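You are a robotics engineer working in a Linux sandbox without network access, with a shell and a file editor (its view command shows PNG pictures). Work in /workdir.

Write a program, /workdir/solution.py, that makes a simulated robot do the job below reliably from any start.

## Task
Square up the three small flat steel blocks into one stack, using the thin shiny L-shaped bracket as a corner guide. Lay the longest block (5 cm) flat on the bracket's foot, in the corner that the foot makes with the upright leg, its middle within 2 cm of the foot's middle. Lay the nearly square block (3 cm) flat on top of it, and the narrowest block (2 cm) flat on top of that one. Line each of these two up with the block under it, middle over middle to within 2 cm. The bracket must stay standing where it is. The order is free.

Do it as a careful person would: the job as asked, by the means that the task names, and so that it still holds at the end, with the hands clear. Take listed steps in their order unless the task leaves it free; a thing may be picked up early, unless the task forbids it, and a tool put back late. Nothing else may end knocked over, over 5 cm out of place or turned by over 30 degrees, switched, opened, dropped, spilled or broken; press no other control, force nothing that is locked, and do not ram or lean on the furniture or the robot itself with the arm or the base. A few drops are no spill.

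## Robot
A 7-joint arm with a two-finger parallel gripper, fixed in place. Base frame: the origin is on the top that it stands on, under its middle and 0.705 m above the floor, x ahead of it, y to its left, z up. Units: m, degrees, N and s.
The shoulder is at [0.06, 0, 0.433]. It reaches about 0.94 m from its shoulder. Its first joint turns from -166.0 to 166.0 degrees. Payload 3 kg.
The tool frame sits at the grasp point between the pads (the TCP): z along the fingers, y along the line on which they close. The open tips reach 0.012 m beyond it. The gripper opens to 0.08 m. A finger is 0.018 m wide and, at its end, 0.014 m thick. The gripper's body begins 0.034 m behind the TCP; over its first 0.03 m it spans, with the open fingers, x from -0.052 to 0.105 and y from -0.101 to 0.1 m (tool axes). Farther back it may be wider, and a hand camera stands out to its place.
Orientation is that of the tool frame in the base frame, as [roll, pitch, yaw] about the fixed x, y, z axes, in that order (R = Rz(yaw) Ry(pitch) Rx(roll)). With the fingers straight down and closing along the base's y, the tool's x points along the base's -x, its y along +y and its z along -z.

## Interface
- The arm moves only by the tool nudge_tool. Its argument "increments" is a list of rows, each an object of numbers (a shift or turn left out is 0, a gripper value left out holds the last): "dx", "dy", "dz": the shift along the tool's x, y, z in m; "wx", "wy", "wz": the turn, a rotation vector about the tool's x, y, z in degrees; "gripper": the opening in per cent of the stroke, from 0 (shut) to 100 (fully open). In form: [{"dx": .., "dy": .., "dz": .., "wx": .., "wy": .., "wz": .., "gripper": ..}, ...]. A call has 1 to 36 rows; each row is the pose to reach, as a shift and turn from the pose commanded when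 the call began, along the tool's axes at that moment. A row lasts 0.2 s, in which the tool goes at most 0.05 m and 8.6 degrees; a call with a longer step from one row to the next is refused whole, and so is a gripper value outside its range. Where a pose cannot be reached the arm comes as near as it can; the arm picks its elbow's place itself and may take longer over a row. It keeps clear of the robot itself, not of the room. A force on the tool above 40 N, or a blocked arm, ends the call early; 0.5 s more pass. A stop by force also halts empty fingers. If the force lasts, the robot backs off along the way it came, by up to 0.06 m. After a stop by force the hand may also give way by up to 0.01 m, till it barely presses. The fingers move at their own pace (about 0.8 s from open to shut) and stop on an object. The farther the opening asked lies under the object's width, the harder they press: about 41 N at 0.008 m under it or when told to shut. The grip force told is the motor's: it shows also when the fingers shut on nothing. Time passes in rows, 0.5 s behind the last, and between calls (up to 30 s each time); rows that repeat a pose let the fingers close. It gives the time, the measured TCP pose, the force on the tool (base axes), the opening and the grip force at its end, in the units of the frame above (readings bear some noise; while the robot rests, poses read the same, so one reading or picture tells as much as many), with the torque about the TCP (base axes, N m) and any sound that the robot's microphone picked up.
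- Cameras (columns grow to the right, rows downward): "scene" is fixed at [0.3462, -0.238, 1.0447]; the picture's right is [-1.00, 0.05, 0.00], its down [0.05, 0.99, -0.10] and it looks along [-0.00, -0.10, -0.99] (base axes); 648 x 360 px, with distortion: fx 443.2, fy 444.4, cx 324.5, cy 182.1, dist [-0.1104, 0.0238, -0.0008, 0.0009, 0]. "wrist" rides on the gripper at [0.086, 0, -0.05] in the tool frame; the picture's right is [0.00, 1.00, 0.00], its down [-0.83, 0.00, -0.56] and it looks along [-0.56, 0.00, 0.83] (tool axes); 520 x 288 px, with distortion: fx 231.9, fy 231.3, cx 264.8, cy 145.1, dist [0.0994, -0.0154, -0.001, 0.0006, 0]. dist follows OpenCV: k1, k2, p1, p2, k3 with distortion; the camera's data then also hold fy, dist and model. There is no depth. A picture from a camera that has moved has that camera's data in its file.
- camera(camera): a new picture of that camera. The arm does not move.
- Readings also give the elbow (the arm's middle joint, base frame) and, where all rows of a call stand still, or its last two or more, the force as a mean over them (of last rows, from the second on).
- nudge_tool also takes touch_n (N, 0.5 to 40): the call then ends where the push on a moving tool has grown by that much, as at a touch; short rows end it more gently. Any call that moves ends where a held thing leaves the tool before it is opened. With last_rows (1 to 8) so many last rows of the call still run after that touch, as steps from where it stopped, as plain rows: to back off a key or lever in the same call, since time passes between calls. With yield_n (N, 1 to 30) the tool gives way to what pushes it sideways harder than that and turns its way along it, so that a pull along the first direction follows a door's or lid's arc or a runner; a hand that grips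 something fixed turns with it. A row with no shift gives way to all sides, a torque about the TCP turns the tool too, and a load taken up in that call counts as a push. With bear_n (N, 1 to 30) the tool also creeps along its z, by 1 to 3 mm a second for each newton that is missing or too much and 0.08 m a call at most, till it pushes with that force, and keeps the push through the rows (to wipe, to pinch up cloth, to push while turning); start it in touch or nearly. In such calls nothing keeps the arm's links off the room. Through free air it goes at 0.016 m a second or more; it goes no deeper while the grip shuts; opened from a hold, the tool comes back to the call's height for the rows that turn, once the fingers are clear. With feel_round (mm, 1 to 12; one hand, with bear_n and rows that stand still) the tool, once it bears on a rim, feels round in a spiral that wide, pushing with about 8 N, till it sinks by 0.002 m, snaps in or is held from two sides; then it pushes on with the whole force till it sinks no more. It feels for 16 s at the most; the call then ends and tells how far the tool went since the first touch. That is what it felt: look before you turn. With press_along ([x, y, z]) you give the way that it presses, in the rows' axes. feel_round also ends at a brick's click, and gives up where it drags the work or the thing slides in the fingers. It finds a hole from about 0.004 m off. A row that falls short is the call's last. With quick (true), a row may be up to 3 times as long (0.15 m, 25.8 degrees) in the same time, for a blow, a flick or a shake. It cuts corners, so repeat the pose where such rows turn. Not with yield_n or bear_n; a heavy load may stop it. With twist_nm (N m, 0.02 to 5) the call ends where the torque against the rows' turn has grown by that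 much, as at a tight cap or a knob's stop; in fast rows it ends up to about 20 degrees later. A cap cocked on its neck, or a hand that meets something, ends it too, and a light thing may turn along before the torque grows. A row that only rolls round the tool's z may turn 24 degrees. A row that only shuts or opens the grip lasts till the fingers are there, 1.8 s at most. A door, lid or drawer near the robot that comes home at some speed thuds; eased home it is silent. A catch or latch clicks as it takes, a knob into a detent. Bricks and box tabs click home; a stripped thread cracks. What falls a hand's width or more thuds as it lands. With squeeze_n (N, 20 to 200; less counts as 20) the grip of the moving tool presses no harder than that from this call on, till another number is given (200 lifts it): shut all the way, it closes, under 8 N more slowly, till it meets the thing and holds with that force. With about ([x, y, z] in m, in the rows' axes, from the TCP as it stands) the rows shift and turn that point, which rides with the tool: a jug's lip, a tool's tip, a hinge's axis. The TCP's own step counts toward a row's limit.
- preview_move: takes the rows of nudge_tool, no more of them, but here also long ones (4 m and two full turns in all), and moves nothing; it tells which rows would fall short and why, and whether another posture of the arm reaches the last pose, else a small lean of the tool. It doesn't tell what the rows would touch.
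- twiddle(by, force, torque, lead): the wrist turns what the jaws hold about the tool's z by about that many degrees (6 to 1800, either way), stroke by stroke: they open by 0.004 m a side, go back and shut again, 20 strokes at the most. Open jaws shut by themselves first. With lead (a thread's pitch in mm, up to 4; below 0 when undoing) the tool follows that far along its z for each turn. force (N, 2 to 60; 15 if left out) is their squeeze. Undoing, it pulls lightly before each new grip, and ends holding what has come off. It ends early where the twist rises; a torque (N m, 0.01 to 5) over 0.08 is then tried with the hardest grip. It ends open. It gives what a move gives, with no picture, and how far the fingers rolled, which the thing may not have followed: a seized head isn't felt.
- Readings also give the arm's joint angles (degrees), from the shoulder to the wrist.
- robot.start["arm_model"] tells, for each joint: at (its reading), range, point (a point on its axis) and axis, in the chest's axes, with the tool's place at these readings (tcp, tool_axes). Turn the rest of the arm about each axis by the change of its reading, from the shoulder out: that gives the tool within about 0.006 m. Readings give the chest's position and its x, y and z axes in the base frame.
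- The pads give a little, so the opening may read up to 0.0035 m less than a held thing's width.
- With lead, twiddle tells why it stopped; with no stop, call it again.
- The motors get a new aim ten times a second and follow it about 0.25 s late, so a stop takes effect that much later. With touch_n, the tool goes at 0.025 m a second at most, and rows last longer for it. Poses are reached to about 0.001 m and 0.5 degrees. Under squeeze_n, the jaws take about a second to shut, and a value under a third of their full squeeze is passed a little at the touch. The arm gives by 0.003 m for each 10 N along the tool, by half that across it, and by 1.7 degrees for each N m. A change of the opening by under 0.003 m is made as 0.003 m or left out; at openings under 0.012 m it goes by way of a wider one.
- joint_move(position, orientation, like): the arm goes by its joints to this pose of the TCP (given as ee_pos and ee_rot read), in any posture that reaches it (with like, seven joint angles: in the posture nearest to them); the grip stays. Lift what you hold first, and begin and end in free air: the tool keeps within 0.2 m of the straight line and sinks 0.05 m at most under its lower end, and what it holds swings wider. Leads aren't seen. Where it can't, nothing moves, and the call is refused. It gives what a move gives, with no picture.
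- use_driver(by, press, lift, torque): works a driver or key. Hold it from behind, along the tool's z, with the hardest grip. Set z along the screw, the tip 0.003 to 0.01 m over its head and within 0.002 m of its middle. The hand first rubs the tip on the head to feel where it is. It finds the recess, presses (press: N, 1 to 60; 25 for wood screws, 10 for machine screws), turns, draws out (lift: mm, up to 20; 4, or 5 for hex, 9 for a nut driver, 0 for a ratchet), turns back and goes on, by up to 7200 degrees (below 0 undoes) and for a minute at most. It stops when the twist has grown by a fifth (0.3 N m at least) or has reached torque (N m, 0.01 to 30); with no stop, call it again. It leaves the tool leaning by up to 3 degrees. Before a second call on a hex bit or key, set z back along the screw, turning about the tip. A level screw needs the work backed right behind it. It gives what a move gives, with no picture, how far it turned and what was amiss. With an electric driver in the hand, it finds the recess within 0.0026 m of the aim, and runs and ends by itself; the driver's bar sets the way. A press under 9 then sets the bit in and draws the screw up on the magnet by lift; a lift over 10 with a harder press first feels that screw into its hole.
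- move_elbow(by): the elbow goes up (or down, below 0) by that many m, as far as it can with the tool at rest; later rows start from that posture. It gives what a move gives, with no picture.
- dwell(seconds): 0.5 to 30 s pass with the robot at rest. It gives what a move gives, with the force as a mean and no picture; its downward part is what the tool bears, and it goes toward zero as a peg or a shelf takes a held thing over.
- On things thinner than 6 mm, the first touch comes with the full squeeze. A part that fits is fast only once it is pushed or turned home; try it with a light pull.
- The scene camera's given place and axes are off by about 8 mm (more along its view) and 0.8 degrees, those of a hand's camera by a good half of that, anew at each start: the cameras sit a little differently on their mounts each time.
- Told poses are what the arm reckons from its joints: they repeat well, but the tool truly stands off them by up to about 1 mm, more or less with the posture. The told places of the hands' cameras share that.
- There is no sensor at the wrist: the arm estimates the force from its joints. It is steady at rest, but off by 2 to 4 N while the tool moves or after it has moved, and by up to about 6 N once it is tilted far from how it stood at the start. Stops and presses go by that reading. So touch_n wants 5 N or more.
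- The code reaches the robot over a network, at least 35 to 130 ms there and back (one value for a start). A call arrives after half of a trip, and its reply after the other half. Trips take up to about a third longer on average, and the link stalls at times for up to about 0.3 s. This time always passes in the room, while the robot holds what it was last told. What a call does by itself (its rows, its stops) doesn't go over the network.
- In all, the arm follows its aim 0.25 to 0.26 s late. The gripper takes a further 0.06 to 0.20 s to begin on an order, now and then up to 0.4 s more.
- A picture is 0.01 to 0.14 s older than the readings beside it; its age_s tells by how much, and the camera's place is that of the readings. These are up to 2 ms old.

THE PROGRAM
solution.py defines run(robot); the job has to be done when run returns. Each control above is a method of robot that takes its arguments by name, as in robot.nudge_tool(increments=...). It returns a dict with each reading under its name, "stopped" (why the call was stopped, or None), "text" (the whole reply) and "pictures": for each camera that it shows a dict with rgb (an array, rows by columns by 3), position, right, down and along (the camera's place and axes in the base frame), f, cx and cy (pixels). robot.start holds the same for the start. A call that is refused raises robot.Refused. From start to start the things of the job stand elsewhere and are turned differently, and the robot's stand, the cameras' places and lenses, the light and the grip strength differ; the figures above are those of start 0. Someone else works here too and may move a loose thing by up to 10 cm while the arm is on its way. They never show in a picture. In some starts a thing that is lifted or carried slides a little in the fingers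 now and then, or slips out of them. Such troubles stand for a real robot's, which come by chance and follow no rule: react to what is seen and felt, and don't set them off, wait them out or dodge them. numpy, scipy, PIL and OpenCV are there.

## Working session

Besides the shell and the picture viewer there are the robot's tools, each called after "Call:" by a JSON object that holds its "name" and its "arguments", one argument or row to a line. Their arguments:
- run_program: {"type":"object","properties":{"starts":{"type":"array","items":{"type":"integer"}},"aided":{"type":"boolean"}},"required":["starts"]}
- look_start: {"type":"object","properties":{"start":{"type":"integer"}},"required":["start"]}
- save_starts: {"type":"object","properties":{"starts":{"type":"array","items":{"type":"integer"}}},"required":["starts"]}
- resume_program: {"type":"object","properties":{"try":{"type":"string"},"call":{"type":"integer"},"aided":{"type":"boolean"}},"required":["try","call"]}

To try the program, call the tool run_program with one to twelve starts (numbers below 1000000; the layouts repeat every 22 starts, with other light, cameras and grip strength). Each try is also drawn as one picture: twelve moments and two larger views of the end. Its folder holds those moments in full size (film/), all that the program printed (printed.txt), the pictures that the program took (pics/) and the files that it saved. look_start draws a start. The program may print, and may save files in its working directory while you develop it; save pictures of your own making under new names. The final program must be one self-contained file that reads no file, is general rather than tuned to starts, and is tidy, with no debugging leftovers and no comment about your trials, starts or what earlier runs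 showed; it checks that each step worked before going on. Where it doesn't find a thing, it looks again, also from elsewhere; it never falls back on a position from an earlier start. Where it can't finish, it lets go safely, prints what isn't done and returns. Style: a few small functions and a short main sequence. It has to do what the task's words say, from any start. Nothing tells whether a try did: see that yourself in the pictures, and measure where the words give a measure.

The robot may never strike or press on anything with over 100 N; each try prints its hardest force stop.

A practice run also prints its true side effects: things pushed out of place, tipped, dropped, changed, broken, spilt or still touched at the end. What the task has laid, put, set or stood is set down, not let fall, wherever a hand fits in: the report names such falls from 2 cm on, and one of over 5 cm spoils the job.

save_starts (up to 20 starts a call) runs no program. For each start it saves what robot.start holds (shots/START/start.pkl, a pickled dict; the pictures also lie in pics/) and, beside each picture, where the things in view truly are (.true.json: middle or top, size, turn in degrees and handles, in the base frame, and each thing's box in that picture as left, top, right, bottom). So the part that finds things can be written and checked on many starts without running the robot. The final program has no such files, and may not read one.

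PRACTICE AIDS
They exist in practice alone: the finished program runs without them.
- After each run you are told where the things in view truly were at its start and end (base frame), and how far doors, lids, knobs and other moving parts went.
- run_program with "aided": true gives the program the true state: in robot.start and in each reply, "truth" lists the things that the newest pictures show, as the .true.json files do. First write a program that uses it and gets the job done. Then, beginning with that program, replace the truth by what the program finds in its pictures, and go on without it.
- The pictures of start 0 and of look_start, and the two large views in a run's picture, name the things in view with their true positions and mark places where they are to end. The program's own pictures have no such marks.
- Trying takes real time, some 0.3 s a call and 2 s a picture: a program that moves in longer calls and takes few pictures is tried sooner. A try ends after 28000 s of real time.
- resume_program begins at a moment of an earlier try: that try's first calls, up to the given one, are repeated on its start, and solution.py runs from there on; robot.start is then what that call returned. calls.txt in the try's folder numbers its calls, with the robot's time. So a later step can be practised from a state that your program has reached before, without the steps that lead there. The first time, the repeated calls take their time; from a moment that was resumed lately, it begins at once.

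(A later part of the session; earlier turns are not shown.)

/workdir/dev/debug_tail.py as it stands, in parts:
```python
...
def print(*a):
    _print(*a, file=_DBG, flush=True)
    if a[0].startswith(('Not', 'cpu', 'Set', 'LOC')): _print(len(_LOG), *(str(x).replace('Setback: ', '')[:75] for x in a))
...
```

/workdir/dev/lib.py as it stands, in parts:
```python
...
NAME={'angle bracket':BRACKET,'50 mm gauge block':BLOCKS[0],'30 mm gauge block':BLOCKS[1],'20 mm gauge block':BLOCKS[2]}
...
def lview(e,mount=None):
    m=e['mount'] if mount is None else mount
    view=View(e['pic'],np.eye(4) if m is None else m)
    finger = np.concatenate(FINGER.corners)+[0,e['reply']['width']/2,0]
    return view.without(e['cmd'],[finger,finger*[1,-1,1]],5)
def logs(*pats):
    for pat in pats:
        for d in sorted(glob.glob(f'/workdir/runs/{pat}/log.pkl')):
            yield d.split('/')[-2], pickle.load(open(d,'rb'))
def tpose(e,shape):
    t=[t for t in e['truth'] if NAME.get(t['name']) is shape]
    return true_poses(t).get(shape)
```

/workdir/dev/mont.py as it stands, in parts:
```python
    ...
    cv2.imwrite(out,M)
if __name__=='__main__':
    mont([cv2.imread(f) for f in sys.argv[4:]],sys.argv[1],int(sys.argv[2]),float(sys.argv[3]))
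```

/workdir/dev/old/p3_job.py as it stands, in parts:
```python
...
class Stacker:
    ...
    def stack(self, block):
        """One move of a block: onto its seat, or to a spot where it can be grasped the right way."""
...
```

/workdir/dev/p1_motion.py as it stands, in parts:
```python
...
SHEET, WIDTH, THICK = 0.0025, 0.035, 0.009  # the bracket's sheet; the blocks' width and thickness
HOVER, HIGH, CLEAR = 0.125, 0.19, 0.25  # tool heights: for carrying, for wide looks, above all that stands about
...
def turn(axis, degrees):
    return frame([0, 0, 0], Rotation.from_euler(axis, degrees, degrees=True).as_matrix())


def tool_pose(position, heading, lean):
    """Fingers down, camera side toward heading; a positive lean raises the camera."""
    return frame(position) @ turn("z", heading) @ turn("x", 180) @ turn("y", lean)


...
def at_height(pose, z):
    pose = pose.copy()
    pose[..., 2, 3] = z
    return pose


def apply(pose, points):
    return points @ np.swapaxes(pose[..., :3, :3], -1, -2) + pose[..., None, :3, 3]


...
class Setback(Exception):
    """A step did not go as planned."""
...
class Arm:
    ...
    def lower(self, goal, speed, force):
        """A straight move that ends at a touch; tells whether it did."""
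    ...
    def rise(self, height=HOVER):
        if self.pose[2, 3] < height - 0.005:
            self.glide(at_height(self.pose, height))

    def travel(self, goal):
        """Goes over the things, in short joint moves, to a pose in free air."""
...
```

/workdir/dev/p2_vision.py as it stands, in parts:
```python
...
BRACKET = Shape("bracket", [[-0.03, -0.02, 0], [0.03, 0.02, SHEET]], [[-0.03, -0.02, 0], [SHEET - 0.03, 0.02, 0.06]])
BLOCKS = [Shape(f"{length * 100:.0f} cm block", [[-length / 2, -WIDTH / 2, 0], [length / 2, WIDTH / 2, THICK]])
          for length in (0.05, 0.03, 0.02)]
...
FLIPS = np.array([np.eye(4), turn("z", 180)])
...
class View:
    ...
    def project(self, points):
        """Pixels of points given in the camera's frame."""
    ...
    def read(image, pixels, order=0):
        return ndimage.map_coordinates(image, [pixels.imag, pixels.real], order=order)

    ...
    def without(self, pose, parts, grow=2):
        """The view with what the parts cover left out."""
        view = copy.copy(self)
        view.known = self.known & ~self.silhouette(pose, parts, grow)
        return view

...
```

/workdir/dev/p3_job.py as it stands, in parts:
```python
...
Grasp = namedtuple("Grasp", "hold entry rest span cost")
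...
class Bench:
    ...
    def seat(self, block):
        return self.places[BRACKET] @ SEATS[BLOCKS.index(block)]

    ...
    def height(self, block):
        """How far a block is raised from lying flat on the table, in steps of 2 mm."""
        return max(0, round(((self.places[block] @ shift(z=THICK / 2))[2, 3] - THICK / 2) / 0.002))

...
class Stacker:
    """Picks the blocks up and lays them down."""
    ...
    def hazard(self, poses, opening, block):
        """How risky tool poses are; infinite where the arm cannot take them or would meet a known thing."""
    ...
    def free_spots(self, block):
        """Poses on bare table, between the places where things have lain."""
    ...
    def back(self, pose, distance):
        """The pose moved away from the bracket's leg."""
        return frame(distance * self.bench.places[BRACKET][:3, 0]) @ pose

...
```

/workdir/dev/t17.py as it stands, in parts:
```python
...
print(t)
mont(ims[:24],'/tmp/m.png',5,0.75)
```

Call:
{"name": "run_program", "arguments": {
  "starts": [30,41,32,37],
  "aided": true
}}

```text
start 30: the program ran to its end; ended at 260 s after 146 calls; force stops 0; side effects: none; picture: runs/015_start30/film.png
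truly, at the start (base frame, m): 50 mm gauge block middle [0.612, 0.554, 0.005], turned 135.0 degrees; angle bracket middle [0.511, 0.512, 0.03], turned 146.0 degrees; 30 mm gauge block middle [0.168, 0.291, 0.005], turned -45.0 degrees; 20 mm gauge block middle [0.205, 0.252, 0.005], turned -178.0 degrees; scanner power key middle [0.009, 0.289, 0.07], slid to -0.0 (shut 0.0, open 0.002); scanner scan key middle [-0.019, 0.317, 0.07], slid to -0.0 (shut 0.0, open 0.002); lens shutter middle [0.049, 0.483, 0.037], slid to 0.0 (shut 0.0, open 0.034)
truly, at the end (base frame, m): 50 mm gauge block middle [0.513, 0.509, 0.007], turned 145.0 degrees; angle bracket middle [0.512, 0.511, 0.03], turned 145.0 degrees; 30 mm gauge block middle [0.516, 0.508, 0.016], turned -34.0 degrees; 20 mm gauge block middle [0.514, 0.51, 0.025], turned -35.0 degrees; turntable switch middle [0.409, 0.703, 0.039], slid to 0.0 (shut 0.0, open 0.018); primed door hinge half middle [0.489, 0.799, 0.029], turned 65.0 degrees; scanning turntable middle [0.287, 0.732, 0.015], turned 45.0 degrees; turntable plate middle [0.276, 0.742, 0.037], turned to 0.0 degrees (shut 0.0, open 360.0); cast bearing flange middle [0.396, 0.905, 0.025], turned 45.0 degrees
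truly, parts that move: scanner power key slides from 0 (shut) to 2 (open) mm: -0 at the start, -0 to -0 on the way, -0 at the end; scanner scan key slides from 0 (shut) to 2 (open) mm: -0 at the start, -0 to -0 on the way, -0 at the end; lens shutter slides from 0 (shut) to 34 (open) mm: 0 at the start, 0 to 0 on the way, 0 at the end; battery latch turns from 0 (shut) to 90 (open) degrees: 0 at the start, 0 to 0 on the way, 0 at the end; turntable switch slides from 0 (shut) to 18 (open) mm: 0 at the start, 0 to 0 on the way, 0 at the end; turntable plate turns from 0 (shut) to 360 (open) degrees: 0 at the start, 0 to 0 on the way, 0 at the end
37 cpu 11.990447713

start 41: the program ran to its end; ended at 371 s after 240 calls; force stops 0; side effects: none; picture: runs/015_start41/film.png
truly, at the start (base frame, m): 50 mm gauge block middle [0.72, -0.077, 0.005], turned -66.0 degrees; angle bracket middle [0.813, 0.091, 0.03], turned -161.0 degrees; 30 mm gauge block middle [0.282, 0.041, 0.005], turned -18.0 degrees; 20 mm gauge block middle [0.355, -0.106, 0.005], turned 141.0 degrees; red scanner panel middle [0.251, 0.32, 0.05], turned 0.0 degrees; turntable plate middle [0.72, 0.33, 0.037], turned to 0.0 degrees (shut 0.0, open 360.0); scanning turntable middle [0.72, 0.315, 0.015], turned 0.0 degrees; turntable switch middle [0.786, 0.208, 0.039], slid to 0.0 (shut 0.0, open 0.018); bright steel bracket middle [0.55, 0.56, 0.02], turned 0.0 degrees
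truly, at the end (base frame, m): 50 mm gauge block middle [0.816, 0.092, 0.007], turned 19.0 degrees; angle bracket middle [0.814, 0.091, 0.03], turned -161.0 degrees; 30 mm gauge block middle [0.817, 0.092, 0.016], turned -160.0 degrees; 20 mm gauge block middle [0.817, 0.092, 0.025], turned -161.0 degrees; primed door hinge half middle [0.91, 0.22, 0.029], turned 20.0 degrees; turntable plate middle [0.72, 0.33, 0.037], turned to 0.0 degrees (shut 0.0, open 360.0); scanning turntable middle [0.72, 0.315, 0.015], turned 0.0 degrees; cast bearing flange middle [0.92, 0.36, 0.025], turned 0.0 degrees; microfibre cloth middle [1.127, 0.248, 0.003], its own corners [[1.027, 0.145, 0.003], [1.224, 0.146, 0.003], [1.224, 0.344, 0.003], [1.027, 0.343, 0.004]], 100% lying open; lab beaker middle [0.8, 0.52, 0.048], turned 0.0 degrees; door latch housing middle [0.938, 0.498, 0.026], turned -15.0 degrees
truly, parts that move: turntable plate turns from 0 (shut) to 360 (open) degrees: 0 at the start, 0 to 0 on the way, 0 at the end; turntable switch slides from 0 (shut) to 18 (open) mm: 0 at the start, 0 to 0 on the way, 0 at the end; scanner power key slides from 0 (shut) to 2 (open) mm: -0 at the start, -0 to -0 on the way, -0 at the end; scanner scan key slides from 0 (shut) to 2 (open) mm: -0 at the start, -0 to -0 on the way, -0 at the end; lens shutter slides from 0 (shut) to 34 (open) mm: 0 at the start, 0 to 0 on the way, 0 at the end
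10 the 5 cm block is not where it was
13 a block slipped out of the fingers
21 LOCATE 5 cm block [0.8185 -0.0912 0.0000] yaw -63.4 tilt 0 support 0.88
31 a block slipped out of the fingers
40 LOCATE 3 cm block [0.2854 0.0386 0.0000] yaw -13.1 tilt 0 support 0.91
50 a block slipped out of the fingers
58 LOCATE 2 cm block [0.5785 -0.0164 0.0000] yaw 70.5 tilt 0 support 0.93
65 cpu 21.249113475

start 32: the program ran to its end; ended at 261 s after 146 calls; force stops 0; side effects: none; picture: runs/015_start32/film.png
truly, at the start (base frame, m): 50 mm gauge block middle [0.879, 0.004, 0.005], turned 111.0 degrees; angle bracket middle [0.735, 0.101, 0.03], turned 86.0 degrees; 30 mm gauge block middle [0.609, -0.084, 0.005], turned 158.0 degrees; 20 mm gauge block middle [0.511, 0.002, 0.005], turned -112.0 degrees; scanner power key middle [0.211, 0.198, 0.07], slid to -0.0 (shut 0.0, open 0.002)
truly, at the end (base frame, m): 50 mm gauge block middle [0.735, 0.097, 0.007], turned 86.0 degrees; angle bracket middle [0.735, 0.099, 0.03], turned 86.0 degrees; 30 mm gauge block middle [0.735, 0.095, 0.016], turned 85.0 degrees; 20 mm gauge block middle [0.735, 0.094, 0.025], turned 86.0 degrees; turntable switch middle [0.786, 0.208, 0.039], slid to 0.0 (shut 0.0, open 0.018); primed door hinge half middle [0.91, 0.22, 0.029], turned 20.0 degrees; turntable plate middle [0.72, 0.33, 0.037], turned to 0.0 degrees (shut 0.0, open 360.0); scanning turntable middle [0.72, 0.315, 0.015], turned 0.0 degrees
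truly, parts that move: scanner power key slides from 0 (shut) to 2 (open) mm: -0 at the start, -0 to -0 on the way, -0 at the end; turntable switch slides from 0 (shut) to 18 (open) mm: 0 at the start, 0 to 0 on the way, 0 at the end; turntable plate turns from 0 (shut) to 360 (open) degrees: 0 at the start, 0 to 0 on the way, 0 at the end; lens shutter slides from 0 (shut) to 34 (open) mm: 0 at the start, 0 to 0 on the way, 0 at the end; scanner scan key slides from 0 (shut) to 2 (open) mm: -0 at the start, -0 to -0 on the way, -0 at the end
38 cpu 12.611778161

start 37: the program ran to its end; ended at 225 s after 131 calls; force stops 0; side effects: none; picture: runs/015_start37/film.png
truly, at the start (base frame, m): 50 mm gauge block middle [0.892, 0.056, 0.005], turned -42.0 degrees; angle bracket middle [0.497, 0.091, 0.03], turned 20.0 degrees; 30 mm gauge block middle [0.633, -0.019, 0.005], turned -26.0 degrees; 20 mm gauge block middle [0.703, 0.026, 0.005], turned 84.0 degrees; lens shutter middle [0.376, 0.307, 0.037], slid to 0.0 (shut 0.0, open 0.034); red scanner panel middle [0.251, 0.32, 0.05], turned 0.0 degrees; bright steel bracket middle [0.55, 0.56, 0.02], turned 0.0 degrees; calibration block middle [0.42, 0.67, 0.045], turned 8.0 degrees; matting spray trigger middle [0.53, 0.699, 0.18], turned to -0.0 degrees (shut 0.0, open 20.0); turntable plate middle [0.72, 0.33, 0.037], turned to 0.0 degrees (shut 0.0, open 360.0); battery pack middle [0.152, 0.65, 0.047], turned 0.0 degrees; scanning turntable middle [0.72, 0.315, 0.015], turned 0.0 degrees
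truly, at the end (base frame, m): 50 mm gauge block middle [0.495, 0.091, 0.007], turned -160.0 degrees; angle bracket middle [0.497, 0.091, 0.03], turned 20.0 degrees; 30 mm gauge block middle [0.495, 0.091, 0.016], turned -160.0 degrees; 20 mm gauge block middle [0.494, 0.09, 0.025], turned -160.0 degrees; lens shutter middle [0.376, 0.307, 0.037], slid to 0.0 (shut 0.0, open 0.034); turntable switch middle [0.786, 0.208, 0.039], slid to 0.0 (shut 0.0, open 0.018); scanning turntable middle [0.72, 0.315, 0.015], turned 0.0 degrees; turntable plate middle [0.72, 0.33, 0.037], turned to 0.0 degrees (shut 0.0, open 360.0); scanner power key middle [0.211, 0.198, 0.07], slid to -0.0 (shut 0.0, open 0.002); red scanner panel middle [0.251, 0.32, 0.05], turned 0.0 degrees; primed door hinge half middle [0.91, 0.22, 0.029], turned 20.0 degrees
truly, parts that move: lens shutter slides from 0 (shut) to 34 (open) mm: 0 at the start, 0 to 0 on the way, 0 at the end; matting spray trigger turns from 0 (shut) to 20 (open) degrees: -0 at the start, -0 to -0 on the way, -0 at the end; turntable plate turns from 0 (shut) to 360 (open) degrees: 0 at the start, 0 to 0 on the way, 0 at the end; turntable switch slides from 0 (shut) to 18 (open) mm: 0 at the start, 0 to 0 on the way, 0 at the end; scanner power key slides from 0 (shut) to 2 (open) mm: -0 at the start, -0 to -0 on the way, -0 at the end
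10 the 5 cm block is not where it was
34 cpu 12.523213102
```

```bash
cd /workdir/dev; cat > sabotage_tail.py <<'E'

# ---- practice harness: makes awkward situations on purpose
_rng = np.random.default_rng()
_KINDS = __KINDS__
_done = set()
_plan0, _pick0, _grasps0 = Stacker.plan, Stacker.pick, grasps
_now = {}
def _plan(self, block, aside):
    global grasps
    _now['kind'] = None
    if block not in _done and self.bench.height(block) == 0 and not aside:
        _now['kind'] = _rng.choice(_KINDS)
    if _now['kind'] == 'stand':
        w = _grasps0(block); lean = np.degrees(np.arctan2(w.hold[:, 2, 0], -w.hold[:, 2, 2]))
        along = np.einsum('ni,ni->n', w.hold[:, :2, 3], w.hold[:, :2, 0])
        ok = (np.abs(lean - 40) < 1) & (along < -0.001) & (w.cost < 4) & (np.abs(w.entry - w.hold).max((1, 2)) < 1e-6) & ((w.span == WIDTH) == (_rng.random() < .5))
        starts = self.bench.places[block] @ FLIPS
        h = self.hazard(starts[:, None] @ w.entry[ok], w.span[ok] + 0.024, block)
        if np.isfinite(h.min()) and h.min() < 4:
            i, j = np.unravel_index(h.argmin(), h.shape); self.bench.places[block] = starts[i]
            return Grasp(*(v[ok][j] for v in w)), starts[i]
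        _now['kind'] = None
    return _plan0(self, block, aside)
def _letgo(self):
    arm = self.arm
    arm.robot.nudge_tool(increments=[{'gripper': 100}]); arm.held = 0
    arm.reply = arm.robot.nudge_tool(increments=[{'gripper': 100}]); arm.rise()
    raise Setback('harness ' + _now['kind'])
def _pick(self, block, grasp):
    _pick0(self, block, grasp)
    kind, arm, bench = _now['kind'], self.arm, self.bench
    if kind in (None, 'none'): return
    _done.add(block)
    if kind == 'stand':
        spots = self.free_spots(block); d = np.hypot(spots[:, 0, 3] - .06, spots[:, 1, 3])
        tools = at_height(spots @ grasp.hold @ turn('y', -76), 0.04)
        c = self.hazard(tools, 0.08, block) + 3 * _rng.random(len(tools))
        tool = tools[c.argmin()]
        arm.travel(at_height(tool, HOVER)); arm.lower(at_height(tool, 0.0), 0.02, 6)
    elif kind == 'seat':
        ends = bench.seat(block) @ FLIPS; end = ends[self.hazard(ends @ grasp.hold, 0.06, block).argmin()]
        off = _rng.uniform(0.005, 0.035)
        arm.travel(at_height(self.back(end, off) @ grasp.hold, HOVER))
        z = _rng.uniform(0.05, HOVER); print('Set harness', round(off, 3), round(z, 3))
        arm.lower(at_height(arm.pose, z), 0.025, 8)
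    elif kind == 'other':
        others = [b for b in BLOCKS if b in bench.places and bench.height(b) == 0]
        if not others: return
        a = _rng.uniform(0, 6.28); r = _rng.uniform(0.005, 0.035)
        tools = np.array([tool_pose([*(bench.places[others[0]][:2, 3] + r * np.array([np.cos(a), np.sin(a)])), 0.06], h, np.degrees(np.arcsin(arm.pose[2, 0]))) for h in range(0, 360, 20)])
        tool = tools[(self.hazard(tools, 0.08, block) + _rng.random(len(tools))).argmin()]
        arm.travel(at_height(tool, HOVER)); arm.lower(at_height(tool, 0.045), 0.025, 8)
    _letgo(self)
Stacker.plan, Stacker.pick = _plan, _pick
E
cat > build.sh <<'E'
#!/bin/bash
cd /workdir/dev; cat p1_motion.py p2_vision.py p3_job.py > ../solution.py
[ "$1" = final ] || cat debug_tail.py >> ../solution.py
[ -n "$1" -a "$1" != final ] && sed "s/__KINDS__/'$1'.split(',')/" sabotage_tail.py >> ../solution.py
python3 -m py_compile ../solution.py; rm -rf ../__pycache__; wc -l ../solution.py
E
./build.sh stand
```

```text
990 ../solution.py
```

Call:
{"name": "run_program", "arguments": {
  "starts": [45,48,56],
  "aided": true
}}

```text
start 45: the program ran to its end; ended at 418 s after 233 calls; force stops 0; side effects: none; picture: runs/016_start45/film.png
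truly, at the start (base frame, m): 50 mm gauge block middle [0.807, 0.007, 0.005], turned 62.0 degrees; angle bracket middle [0.735, -0.007, 0.03], turned 118.0 degrees; 30 mm gauge block middle [0.617, 0.078, 0.005], turned 134.0 degrees; 20 mm gauge block middle [0.467, -0.062, 0.005], turned -125.0 degrees; turntable switch middle [0.786, 0.208, 0.039], slid to 0.0 (shut 0.0, open 0.018)
truly, at the end (base frame, m): 50 mm gauge block middle [0.737, -0.009, 0.007], turned 118.0 degrees; angle bracket middle [0.736, -0.008, 0.03], turned 118.0 degrees; 30 mm gauge block middle [0.737, -0.01, 0.016], turned -62.0 degrees; 20 mm gauge block middle [0.737, -0.01, 0.025], turned -62.0 degrees; turntable switch middle [0.786, 0.208, 0.039], slid to 0.0 (shut 0.0, open 0.018); primed door hinge half middle [0.91, 0.22, 0.029], turned 20.0 degrees; scanning turntable middle [0.72, 0.315, 0.015], turned 0.0 degrees; turntable plate middle [0.72, 0.33, 0.037], turned to 0.0 degrees (shut 0.0, open 360.0); cast bearing flange middle [0.92, 0.36, 0.025], turned 0.0 degrees
truly, parts that move: turntable switch slides from 0 (shut) to 18 (open) mm: 0 at the start, 0 to 0 on the way, 0 at the end; turntable plate turns from 0 (shut) to 360 (open) degrees: 0 at the start, 0 to 0 on the way, 0 at the end; lens shutter slides from 0 (shut) to 34 (open) mm: 0 at the start, 0 to 0 on the way, 0 at the end; scanner power key slides from 0 (shut) to 2 (open) mm: -0 at the start, -0 to -0 on the way, -0 at the end; scanner scan key slides from 0 (shut) to 2 (open) mm: -0 at the start, -0 to -0 on the way, -0 at the end
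18 harness stand
26 LOCATE 3 cm block [0.5292 -0.0003 0.0000] yaw -89.4 tilt 0 support 0.87
28 the 3 cm block is not where it was
39 harness stand
47 LOCATE 2 cm block [0.6395 0.0733 0.0000] yaw 0.6 tilt 0 support 0.87
50 the 2 cm block does not sit well in the fingers
62 cpu 19.426486342999997

start 48: the program ran to its end; ended at 486 s after 304 calls; force stops 0; side effects: none; picture: runs/016_start48/film.png
truly, at the start (base frame, m): 50 mm gauge block middle [0.59, -0.111, 0.005], turned -155.0 degrees; angle bracket middle [0.768, -0.022, 0.03], turned 145.0 degrees; 30 mm gauge block middle [0.617, -0.046, 0.005], turned 19.0 degrees; 20 mm gauge block middle [0.335, -0.063, 0.005], turned 98.0 degrees; turntable switch middle [0.786, 0.208, 0.039], slid to 0.0 (shut 0.0, open 0.018); turntable plate middle [0.72, 0.33, 0.037], turned to 0.0 degrees (shut 0.0, open 360.0); scanning turntable middle [0.72, 0.315, 0.015], turned 0.0 degrees; red scanner panel middle [0.251, 0.32, 0.05], turned 0.0 degrees; primed door hinge half middle [0.91, 0.22, 0.029], turned 20.0 degrees
truly, at the end (base frame, m): 50 mm gauge block middle [0.771, -0.023, 0.007], turned 145.0 degrees; angle bracket middle [0.768, -0.022, 0.03], turned 145.0 degrees; 30 mm gauge block middle [0.766, -0.02, 0.016], turned 143.0 degrees; 20 mm gauge block middle [0.772, -0.024, 0.025], turned 145.0 degrees; scanning turntable middle [0.72, 0.315, 0.015], turned 0.0 degrees; turntable plate middle [0.72, 0.33, 0.037], turned to 0.0 degrees (shut 0.0, open 360.0); cast bearing flange middle [0.92, 0.36, 0.025], turned 0.0 degrees
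truly, parts that move: turntable switch slides from 0 (shut) to 18 (open) mm: 0 at the start, 0 to 0 on the way, 0 at the end; turntable plate turns from 0 (shut) to 360 (open) degrees: 0 at the start, 0 to 0 on the way, 0 at the end; lens shutter slides from 0 (shut) to 34 (open) mm: 0 at the start, 0 to 0 on the way, 0 at the end; scanner power key slides from 0 (shut) to 2 (open) mm: -0 at the start, -0 to -0 on the way, -0 at the end; scanner scan key slides from 0 (shut) to 2 (open) mm: -0 at the start, -0 to -0 on the way, -0 at the end
10 harness stand
18 LOCATE 5 cm block [0.5398 -0.1143 0.0000] yaw -60.0 tilt 0 support 0.87
28 harness stand
36 LOCATE 3 cm block [0.4797 -0.0564 0.0145] yaw 147.3 tilt 90 support 0.87
46 harness stand
54 LOCATE 2 cm block [0.3945 -0.0767 0.0171] yaw 59.3 tilt 90 support 0.83
64 LOCATE 2 cm block [0.4003 -0.0830 0.0000] yaw 0.3 tilt 0 support 0.88
71 cpu 22.032232147

start 56: the program ran to its end; ended at 625 s after 341 calls; force stops 0; side effects: gauge block tipped; picture: runs/016_start56/film.png
truly, at the start (base frame, m): 50 mm gauge block middle [0.707, -0.02, 0.005], turned -129.0 degrees; angle bracket middle [0.597, 0.112, 0.03], turned 96.0 degrees; 30 mm gauge block middle [0.457, -0.067, 0.005], turned 47.0 degrees; 20 mm gauge block middle [0.631, -0.044, 0.005], turned -98.0 degrees
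truly, at the end (base frame, m): 50 mm gauge block middle [0.599, 0.109, 0.007], turned -84.0 degrees; angle bracket middle [0.598, 0.111, 0.03], turned 96.0 degrees; 30 mm gauge block middle [0.598, 0.107, 0.016], turned -84.0 degrees; 20 mm gauge block middle [0.599, 0.108, 0.025], turned -84.0 degrees; turntable switch middle [0.836, 0.208, 0.039], slid to 0.0 (shut 0.0, open 0.018); turntable plate middle [0.77, 0.33, 0.037], turned to 0.0 degrees (shut 0.0, open 360.0); scanning turntable middle [0.77, 0.315, 0.015], turned 0.0 degrees; lens shutter middle [0.426, 0.307, 0.037], slid to 0.0 (shut 0.0, open 0.034); primed door hinge half middle [0.96, 0.22, 0.029], turned 20.0 degrees; red scanner panel middle [0.301, 0.32, 0.05], turned 0.0 degrees; scanner power key middle [0.261, 0.198, 0.07], slid to -0.0 (shut 0.0, open 0.002); scanner scan key middle [0.261, 0.238, 0.07], slid to -0.0 (shut 0.0, open 0.002); cast bearing flange middle [0.97, 0.36, 0.025], turned 0.0 degrees
truly, parts that move: scanner power key slides from 0 (shut) to 2 (open) mm: -0 at the start, -0 to -0 on the way, -0 at the end; scanner scan key slides from 0 (shut) to 2 (open) mm: -0 at the start, -0 to -0 on the way, -0 at the end; lens shutter slides from 0 (shut) to 34 (open) mm: 0 at the start, 0 to 0 on the way, 0 at the end; turntable switch slides from 0 (shut) to 18 (open) mm: 0 at the start, 0 to 0 on the way, 0 at the end; turntable plate turns from 0 (shut) to 360 (open) degrees: 0 at the start, 0 to 0 on the way, 0 at the end; battery latch turns from 0 (shut) to 90 (open) degrees: 0 at the start, 0 to 0 on the way, 0 at the end
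17 harness stand
25 LOCATE 3 cm block [0.4743 0.0026 0.0146] yaw -123.0 tilt 90 support 0.86
34 a block slipped out of the fingers
42 LOCATE 3 cm block [0.5705 0.1071 0.0065] yaw -83.6 tilt 23 support 0.85
44 a block slipped out of the fingers
52 LOCATE 3 cm block [0.5652 0.1026 0.0063] yaw -70.1 tilt 15 support 0.77
69 harness stand
77 LOCATE 2 cm block [0.3273 -0.0403 0.0000] yaw 90.3 tilt 0 support 0.87
80 the 2 cm block does not sit well in the fingers
92 cpu 29.730147473
```

```bash
cd /workdir/dev; cat > /tmp/a.py <<'E'
exec(open('/workdir/dev/lib.py').read())
for name,L in logs('016_*'):
    last={}
    for i,e in enumerate(L):
        for t in e['truth'] or []:
            if t['name'] in NAME and last.get(t['name'],0)!=t['tilt']:
                print(name,i,t); last[t['name']]=t['tilt']
E
python3 /tmp/a.py; grep -v "  pic\|seen" ../runs/016_start56/debug.txt | cut -c1-220 | sed -n 14,80p
```

```text
016_start48 28 {'name': '30 mm gauge block', 'centre': [0.48, -0.052, 0.015], 'size': [0.03, 0.035, 0.009], 'yaw': -90.0, 'tilt': 90, 'foot_top_z': [0.0, 0.03]}
016_start48 38 {'name': '30 mm gauge block', 'centre': [0.747, -0.006, 0.114], 'size': [0.03, 0.035, 0.009], 'yaw': 143.0, 'tilt': 0, 'foot_top_z': [0.109, 0.118]}
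016_start48 46 {'name': '20 mm gauge block', 'centre': [0.391, -0.075, 0.018], 'size': [0.02, 0.035, 0.009], 'yaw': -120.0, 'tilt': 90, 'foot_top_z': [0.0, 0.035]}
016_start48 56 {'name': '20 mm gauge block', 'centre': [0.4, -0.083, 0.005], 'size': [0.02, 0.035, 0.009], 'yaw': 0.0, 'tilt': 0, 'foot_top_z': [0.0, 0.009]}
016_start56 17 {'name': '30 mm gauge block', 'centre': [0.47, 0.005, 0.015], 'size': [0.03, 0.035, 0.009], 'yaw': 150.0, 'tilt': 90, 'foot_top_z': [0.0, 0.03]}
016_start56 27 {'name': '30 mm gauge block', 'centre': [0.595, 0.138, 0.113], 'size': [0.03, 0.035, 0.009], 'yaw': 96.0, 'tilt': 0, 'foot_top_z': [0.108, 0.118]}
016_start56 34 {'name': '30 mm gauge block', 'centre': [0.569, 0.108, 0.011], 'size': [0.03, 0.035, 0.009], 'yaw': -84.0, 'tilt': 157, 'foot_top_z': [0.0, 0.022]}
016_start56 44 {'name': '30 mm gauge block', 'centre': [0.564, 0.103, 0.01], 'size': [0.03, 0.035, 0.009], 'yaw': -72.0, 'tilt': 161, 'foot_top_z': [0.0, 0.021]}
016_start56 61 {'name': '30 mm gauge block', 'centre': [0.594, 0.137, 0.114], 'size': [0.03, 0.035, 0.009], 'yaw': -83.0, 'tilt': 180, 'foot_top_z': [0.109, 0.118]}
     refit 3 cm block n=1 support 0.82 moved [-1. -1.  0.] 5.1
     lower touch=False z 0.0160 goal 0.0160 F [0.3, -3.1, -0.6]
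     lower touch=True z 0.0277 goal 0.0000 F [1.2, -0.4, 2.1]
Setback: harness stand
     refit stack n=4 support 0.86 moved [-0.1 -0.   0. ] 0.2
     refit top face n=4 support 0.85 moved [0.1 0.3 0. ] 0.2
REVIEW 1 [array([ 0.8, -0.8,  0. ])]
LOCATE 3 cm block [0.4743 0.0026 0.0146] yaw -123.0 tilt 90 support 0.86
PLAN 3 cm block from [0.4664 0.0071 0.0146] yaw 57.0 to [0.5977 0.1074 0.0115] yaw 96.0 aside False span 0.035 lean -30 offset [0.0144 0.    ] cost 5.95
     refit 3 cm block n=1 support 0.92 moved [-2.7 -0.4 -0. ] 0.9
     refit 3 cm block n=1 support 0.87 moved [-5.4 -0.3  0. ] 0.5
     lower touch=False z 0.0290 goal 0.0290 F [0.4, -0.5, 3.4]
     refit top face n=1 support 0.63 moved [-7.8  0.  -0.3] 0.0
     refit stack n=1 support 0.88 moved [-0.1  0.4  0. ] 0.3
     lower touch=True z 0.0282 goal 0.0227 F [-0.3, -3.1, -0.1]
     refit stack n=4 support 0.72 moved [0.1 0.  0. ] -0.2
     refit top face n=4 support 0.92 moved [ 7.7 -0.3  0. ] 0.2
     refit top face n=4 support 0.83 moved [-0.   0.6  0. ] -0.5
REVIEW 1 [array([ 0.7, -1.4, -0. ]), array([ 8.1, -0.3, -0. ])]
PLAN 3 cm block from [0.5971 0.1157 0.0115] yaw -83.8 to [0.5976 0.1076 0.0115] yaw -84.2 aside False span 0.035 lean 20 offset [-0.006  0.   ] cost 0.30
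     refit 3 cm block n=1 support 0.91 moved [-0.2  0.2  0. ] -0.2
     refit 3 cm block n=1 support 0.97 moved [-0.6  0.2  0. ] -0.5
     lower touch=False z 0.0269 goal 0.0269 F [-0.9, -0.9, -0.5]
     STOP nudge_tool 236.6 [0.5961, 0.1218, 0.1255] stopped in row 6: the held thing left the tool; the commanded pose is now the measured one None
Setback: a block slipped out of the fingers
     refit stack n=4 support 0.76 moved [ 0.2 -0.6  0. ] -0.1
     refit top face n=4 support 0.76 moved [-0.2  0.6  0. ] 0.0
REVIEW 1 [array([ 0.7, -1.4, -0. ])]
LOCATE 3 cm block [0.5705 0.1071 0.0065] yaw -83.6 tilt 23 support 0.85
PLAN 3 cm block from [0.5705 0.1071 0.0065] yaw 96.4 to [0.5200 0.0000 0.0000] yaw -60.0 aside False span 0.030 lean 10 offset [0.    0.007] cost 1.55
     refit 3 cm block n=1 support 0.81 moved [-0.1 -0.5  0. ] -0.4
     refit 3 cm block n=1 support 0.90 moved [ 0.  -1.2  0. ] -0.3
     lower touch=False z 0.0170 goal 0.0170 F [-0.3, 0.1, -0.8]
     STOP nudge_tool 289.5 [0.5583, 0.105, 0.1095] stopped in row 6: the held thing left the tool; the commanded pose is now the measured one None
Setback: a block slipped out of the fingers
     refit stack n=4 support 0.79 moved [-0.2  0.1  0. ] 0.4
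     refit top face n=4 support 0.82 moved [-0.1 -0.   0. ] 0.5
REVIEW 1 [array([ 1. , -1.5, -0. ])]
LOCATE 3 cm block [0.5652 0.1026 0.0063] yaw -70.1 tilt 15 support 0.77
PLAN 3 cm block from [0.5652 0.1026 0.0063] yaw -70.1 to [0.4800 0.0000 0.0000] yaw -150.0 aside False span 0.030 lean 0 offset [-0.    -0.007] cost 3.80
     refit 3 cm block n=1 support 0.67 moved [-0.4 -0.1  0. ] -0.8
     refit 3 cm block n=1 support 0.75 moved [-0.9 -0.6  0. ] -1.5
     lower touch=False z 0.0171 goal 0.0171 F [0.5, -0.5, -1.2]
     lower touch=True z 0.0147 goal 0.0080 F [1.6, -0.3, 2.4]
     refit stack n=4 support 0.85 moved [0.  0.3 0. ] 0.4
     refit top face n=4 support 0.87 moved [ 0.1 -0.1  0. ] -0.5
REVIEW 1 [array([ 0.9, -1.7, -0. ])]
PLAN 3 cm block from [0.4797 0.0016 0.0000] yaw -150.2 to [0.5978 0.1076 0.0115] yaw -83.6 aside False span 0.035 lean 20 offset [-0.006  0.   ] cost 0.30
     refit 3 cm block n=1 support 0.84 moved [-0.5  0.3  0. ] 0.2
     refit 3 cm block n=1 support 0.90 moved [ 0.5 -0.1  0. ] -0.0
     lower touch=False z 0.0154 goal 0.0154 F [1.0, -1.2, -0.6]
     refit top face n=1 support 0.97 moved [-0.7  0.  -0.5] 0.0
     refit stack n=1 support 0.82 moved [-0.1 -0.7  0. ] -0.2
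     lower touch=True z 0.0273 goal 0.0223 F [-0.5, -1.4, -0.7]
     refit stack n=4 support 0.81 moved [-0.4 -0.3  0. ] -0.4
     refit top face n=4 support 0.86 moved [2.3 0.1 0. ] 0.1
     refit top face n=4 support 0.82 moved [-0.  -0.5  0. ] -0.6
REVIEW 2 [array([ 1.3, -1. , -0. ]), array([-1.4,  0.2,  0. ])]
     refit 2 cm block n=1 support 0.94 moved [-0.2  0.5  0. ] 1.3
     refit 2 cm block n=1 support 0.76 moved [-0.  -0.4  0. ] -0.8
     lower touch=False z 0.0160 goal 0.0160 F [0.1, -0.7, 1.0]
     lower touch=True z 0.0288 goal 0.0000 F [1.0, -1.2, 0.9]
Setback: harness stand
     refit stack n=4 support 0.81 moved [ 0.2 -0.3  0. ] -0.4
     refit top face n=4 support 0.89 moved [0.  0.1 0. ] 0.5
     refit top face n=4 support 0.80 moved [0.1 1.1 0. ] 1.1
REVIEW 2 [array([ 1. , -1.8,  0. ]), array([-1.6,  0.3,  0. ])]
```

View /workdir/runs/016_start56/film.png

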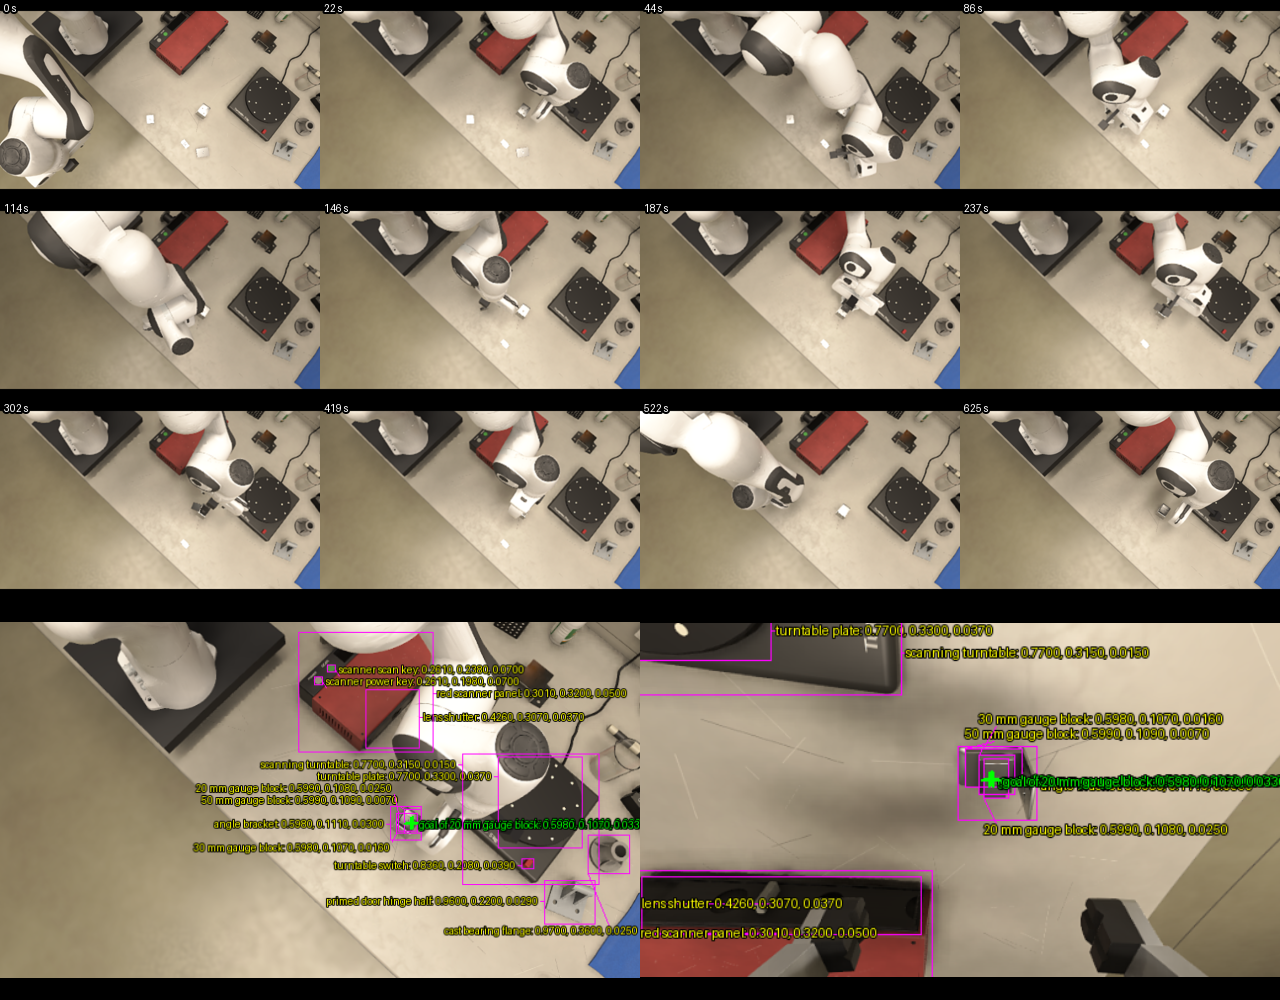

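```bash
cd /workdir/dev; cat > t26.py <<'E'
exec(open('/workdir/dev/lib.py').read())
def patch(view,pose,block,z,res=0.00025):
    hx,hy=block.boxes[0,1,:2]
    y,x=np.mgrid[0.02:-0.02:-res,-0.02:0.02:res]
    px=view.project(apply(np.linalg.inv(view.pose)@pose,np.stack([x,y,0*x+z],-1).reshape(-1,3))).reshape(x.shape)
    return cv2.remap(view.rgb,np.float32(px.real),np.float32(px.imag),cv2.INTER_CUBIC)
if __name__=='__main__':
    rows=[]
    (name,L),=logs('016_start56')
    def row(idx,pose,block,z): return np.hstack([patch(lview(L[i]),pose,block,z) for i in idx]+[np.zeros((160,160,3),np.uint8)]*(8-len(idx)))
    B=BLOCKS[1]
    P=lambda i,b=B:L[i]['places'][b.name]
    for i in range(17,70): print(i,L[i]['who'][:2],[(k[:1],np.round(p[2,2],2)) for k,p in L[i]['places'].items()])
    rows.append(row([21,22,23,24,25,26],P(25),B,THICK))
    rows.append(row([21,22,23,24,25,26],P(25),B,0))
    rows.append(row([38,39,40,41,42,43],P(42),B,THICK))
    rows.append(row([48,49,50,51,52,53],P(52),B,THICK))
    rows.append(row([58,59,60],P(60),B,THICK))
    rows.append(row([62,63,64,65,69,70,71,72],P(66),B,THICK))
    rows.append(row([28,29,30,31,32,33],P(32),B,THICK))
    rows.append(row([73,74,75,76,77,78],P(77,BLOCKS[2]),BLOCKS[2],THICK))
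    cv2.imwrite('/tmp/m.png',np.vstack(rows)[...,::-1])
E
python3 t26.py | tr '\n' ';' | cut -c1-3500
```

```text
17 ['look_at', 'circle'] [('2', np.float64(1.0)), ('b', np.float64(1.0)), ('5', np.float64(1.0))];18 ['look_at', 'circle'] [('2', np.float64(1.0)), ('b', np.float64(1.0)), ('5', np.float64(1.0))];19 ['look_at', 'circle'] [('2', np.float64(1.0)), ('b', np.float64(1.0)), ('5', np.float64(1.0))];20 ['look_at', 'circle'] [('2', np.float64(1.0)), ('b', np.float64(1.0)), ('5', np.float64(1.0))];21 ['look_at', 'follow'] [('2', np.float64(1.0)), ('b', np.float64(1.0)), ('5', np.float64(1.0))];22 ['look_at', 'follow'] [('2', np.float64(1.0)), ('b', np.float64(1.0)), ('5', np.float64(1.0))];23 ['look_at', 'follow'] [('2', np.float64(1.0)), ('b', np.float64(1.0)), ('5', np.float64(1.0))];24 ['look_at', 'follow'] [('2', np.float64(1.0)), ('b', np.float64(1.0)), ('5', np.float64(1.0))];25 ['confirm', 'pick'] [('2', np.float64(1.0)), ('b', np.float64(1.0)), ('5', np.float64(1.0)), ('3', np.float64(-0.0))];26 ['confirm', 'pick'] [('2', np.float64(1.0)), ('b', np.float64(1.0)), ('5', np.float64(1.0)), ('3', np.float64(-0.0))];27 ['check_load', 'move_next'] [('2', np.float64(1.0)), ('b', np.float64(1.0)), ('5', np.float64(1.0))];28 ['look_at', 'circle'] [('2', np.float64(1.0)), ('b', np.float64(1.0)), ('5', np.float64(1.0)), ('3', np.float64(1.0))];29 ['look_at', 'circle'] [('2', np.float64(1.0)), ('b', np.float64(1.0)), ('5', np.float64(1.0)), ('3', np.float64(1.0))];30 ['look_at', 'circle'] [('2', np.float64(1.0)), ('b', np.float64(1.0)), ('5', np.float64(1.0)), ('3', np.float64(1.0))];31 ['look_at', 'circle'] [('2', np.float64(1.0)), ('b', np.float64(1.0)), ('5', np.float64(1.0)), ('3', np.float64(1.0))];32 ['confirm', 'pick'] [('2', np.float64(1.0)), ('b', np.float64(1.0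)), ('5', np.float64(1.0)), ('3', np.float64(1.0))];33 ['confirm', 'pick'] [('2', np.float64(1.0)), ('b', np.float64(1.0)), ('5', np.float64(1.0)), ('3', np.float64(1.0))];34 ['look_at', 'circle'] [('2', np.float64(1.0)), ('b', np.float64(1.0)), ('5', np.float64(1.0))];35 ['look_at', 'circle'] [('2', np.float64(1.0)), ('b', np.float64(1.0)), ('5', np.float64(1.0))];36 ['look_at', 'circle'] [('2', np.float64(1.0)), ('b', np.float64(1.0)), ('5', np.float64(1.0))];37 ['look_at', 'circle'] [('2', np.float64(1.0)), ('b', np.float64(1.0)), ('5', np.float64(1.0))];38 ['look_at', 'follow'] [('2', np.float64(1.0)), ('b', np.float64(1.0)), ('5', np.float64(1.0))];39 ['look_at', 'follow'] [('2', np.float64(1.0)), ('b', np.float64(1.0)), ('5', np.float64(1.0))];40 ['look_at', 'follow'] [('2', np.float64(1.0)), ('b', np.float64(1.0)), ('5', np.float64(1.0))];41 ['look_at', 'follow'] [('2', np.float64(1.0)), ('b', np.float64(1.0)), ('5', np.float64(1.0))];42 ['confirm', 'pick'] [('2', np.float64(1.0)), ('b', np.float64(1.0)), ('5', np.float64(1.0)), ('3', np.float64(0.92))];43 ['confirm', 'pick'] [('2', np.float64(1.0)), ('b', np.float64(1.0)), ('5', np.float64(1.0)), ('3', np.float64(0.92))];44 ['look_at', 'circle'] [('2', np.float64(1.0)), ('b', np.float64(1.0)), ('5', np.float64(1.0))];45 ['look_at', 'circle'] [('2', np.float64(1.0)), ('b', np.float64(1.0)), ('5', np.float64(1.0))];46 ['look_at', 'circle'] [('2', np.float64(1.0)), ('b', np.float64(1.0)), ('5', np.float64(1.0))];47 ['look_at', 'circle'] [('2', np.float64(1.0)), ('b', np.float64(1.0)), ('5', np.float64(1.0))];48 ['look_at', 'follow'] [('2', np.float64(1.0)), ('b', np.float64(1.0)), ('5', np.float64(1.0))];49 ['look_at', 'follow'] [('2', np.float64(1.0)), ('b', np.float64(1.0)), ('5', np.float64(1.0))];50 ['look_at',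 'follow'] [('
```

View /tmp/m.png

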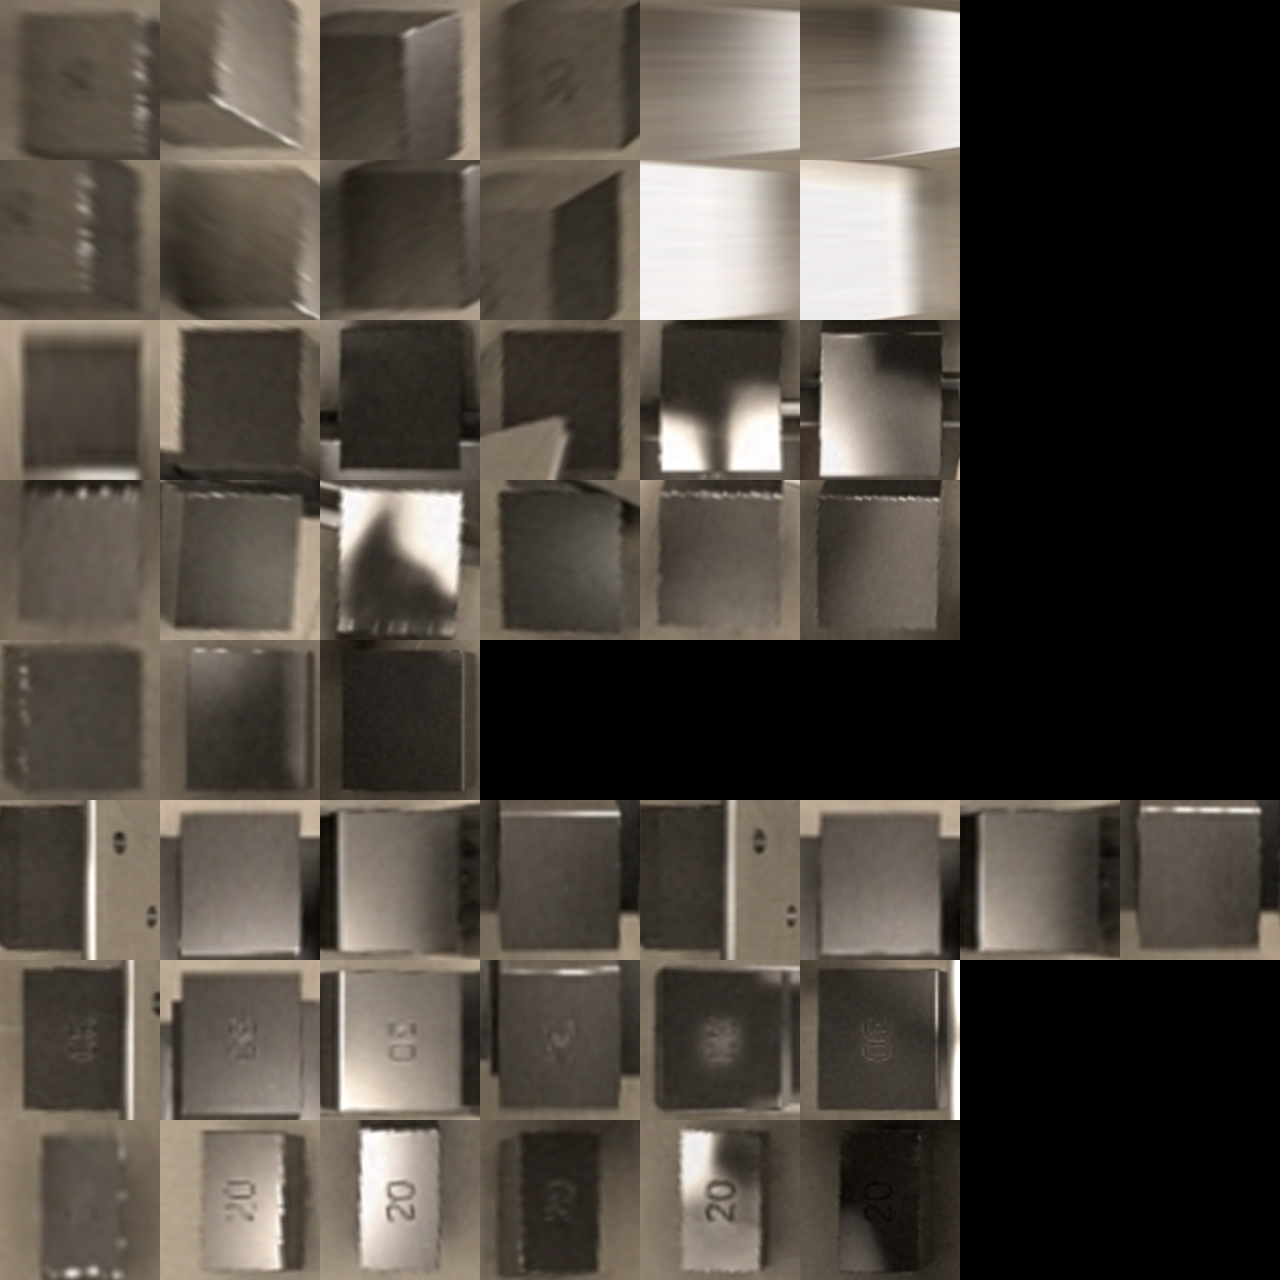

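```bash
cd /workdir/dev; cat > t27.py <<'E'
exec(open('/workdir/dev/lib.py').read())
from t26 import patch
rows=[]; shots=[]
for name,L in logs('014_*','015_*','016_*'):
    for i,e in enumerate(L[:70]):
        if e['mount'] is None: continue
        v=None
        for t in e['truth'] or []:
            blk=NAME.get(t['name'])
            if blk not in BLOCKS or t['tilt'] not in (0,180) or t['centre'][2]>0.03: continue
            k=BLOCKS.index(blk)
            if t['centre'][2]>0.006 and e['stacked']>k+1: continue
            pose=tpose(e,blk); v=v or lview(e)
            if 'bracket' in e['places']: v2=v.without(e['places']['bracket'],BRACKET.corners[1:])
            else: v2=v
            x,y,d=(np.linalg.inv(v.pose)@pose)[:3,3]
            if not(np.hypot(x,y)<0.5*d and d<0.3): continue
            g=np.mgrid[-.015:.0151:.0005,-.015:.0151:.0005].reshape(2,-1).T
            px=v.project(apply(np.linalg.inv(v.pose)@pose,np.c_[g,np.full(len(g),THICK)]))
            tone=v.tone.mean(2)
            F=[v.read(f,px,1).reshape(61,61) for f in (tone-cv2.GaussianBlur(tone,(0,0),1.0),cv2.Laplacian(tone,-1),tone)]
            rows.append(dict(name=name,i=i,k=k,up=t['tilt']==0,d=d,who=e['who'][1],z=e['cmd'][2,3],known=v2.read(v2.known,px).reshape(61,61),F=F,floor=v.floor,patch=patch(v,pose,blk,THICK,0.0005)))
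pickle.dump(rows,open('marks.pkl','wb')); print(len(rows),sum(not r['up'] for r in rows))
E
python3 t27.py; cat > t28.py <<'E'
import pickle,numpy as np,cv2
rows=pickle.load(open('marks.pkl','rb'))
X,Y=np.mgrid[-15:15.1:.5,-15:15.1:.5]
for k in range(3):
    m=np.mean([np.abs(r['F'][0])/np.abs(r['F'][0]).mean() for r in rows if r['k']==k and r['up'] and r['known'].all()],0)
    print(k,'x',m[:,22:39].mean(1)[::3].round(1)); print(k,'y',m[22:39].mean(0)[::3].round(1))
E
python3 t28.py
```

```text
763 5
0 x [0.5 0.5 0.5 0.5 0.6 0.7 1.1 2.  3.3 3.1 3.5 3.3 2.8 1.6 0.7 0.6 0.5 0.5
 0.5 0.5 0.5]
0 y [2.3 0.8 0.6 0.6 0.7 1.1 1.9 3.4 3.  2.9 2.9 3.  3.1 3.1 1.7 0.9 0.6 0.5
 0.5 0.8 3. ]
1 x [2.6 1.9 0.6 0.4 0.4 0.4 0.6 1.1 1.9 2.  2.1 2.  1.9 1.  0.5 0.4 0.4 0.4
 0.9 2.2 2.5]
1 y [1.4 0.4 0.3 0.3 0.3 0.5 0.7 1.5 1.9 2.  2.  1.7 2.  2.1 1.1 0.7 0.4 0.4
 0.4 0.5 1.9]
2 x [0.5 0.7 1.1 1.8 2.  1.  0.6 0.7 1.5 1.5 1.4 1.4 1.5 0.9 0.7 1.  1.9 1.9
 1.3 0.7 0.4]
2 y [1.1 0.4 0.3 0.2 0.3 0.4 0.6 1.2 1.3 1.3 1.3 1.3 1.4 1.5 0.9 0.5 0.3 0.3
 0.2 0.3 1.1]
```

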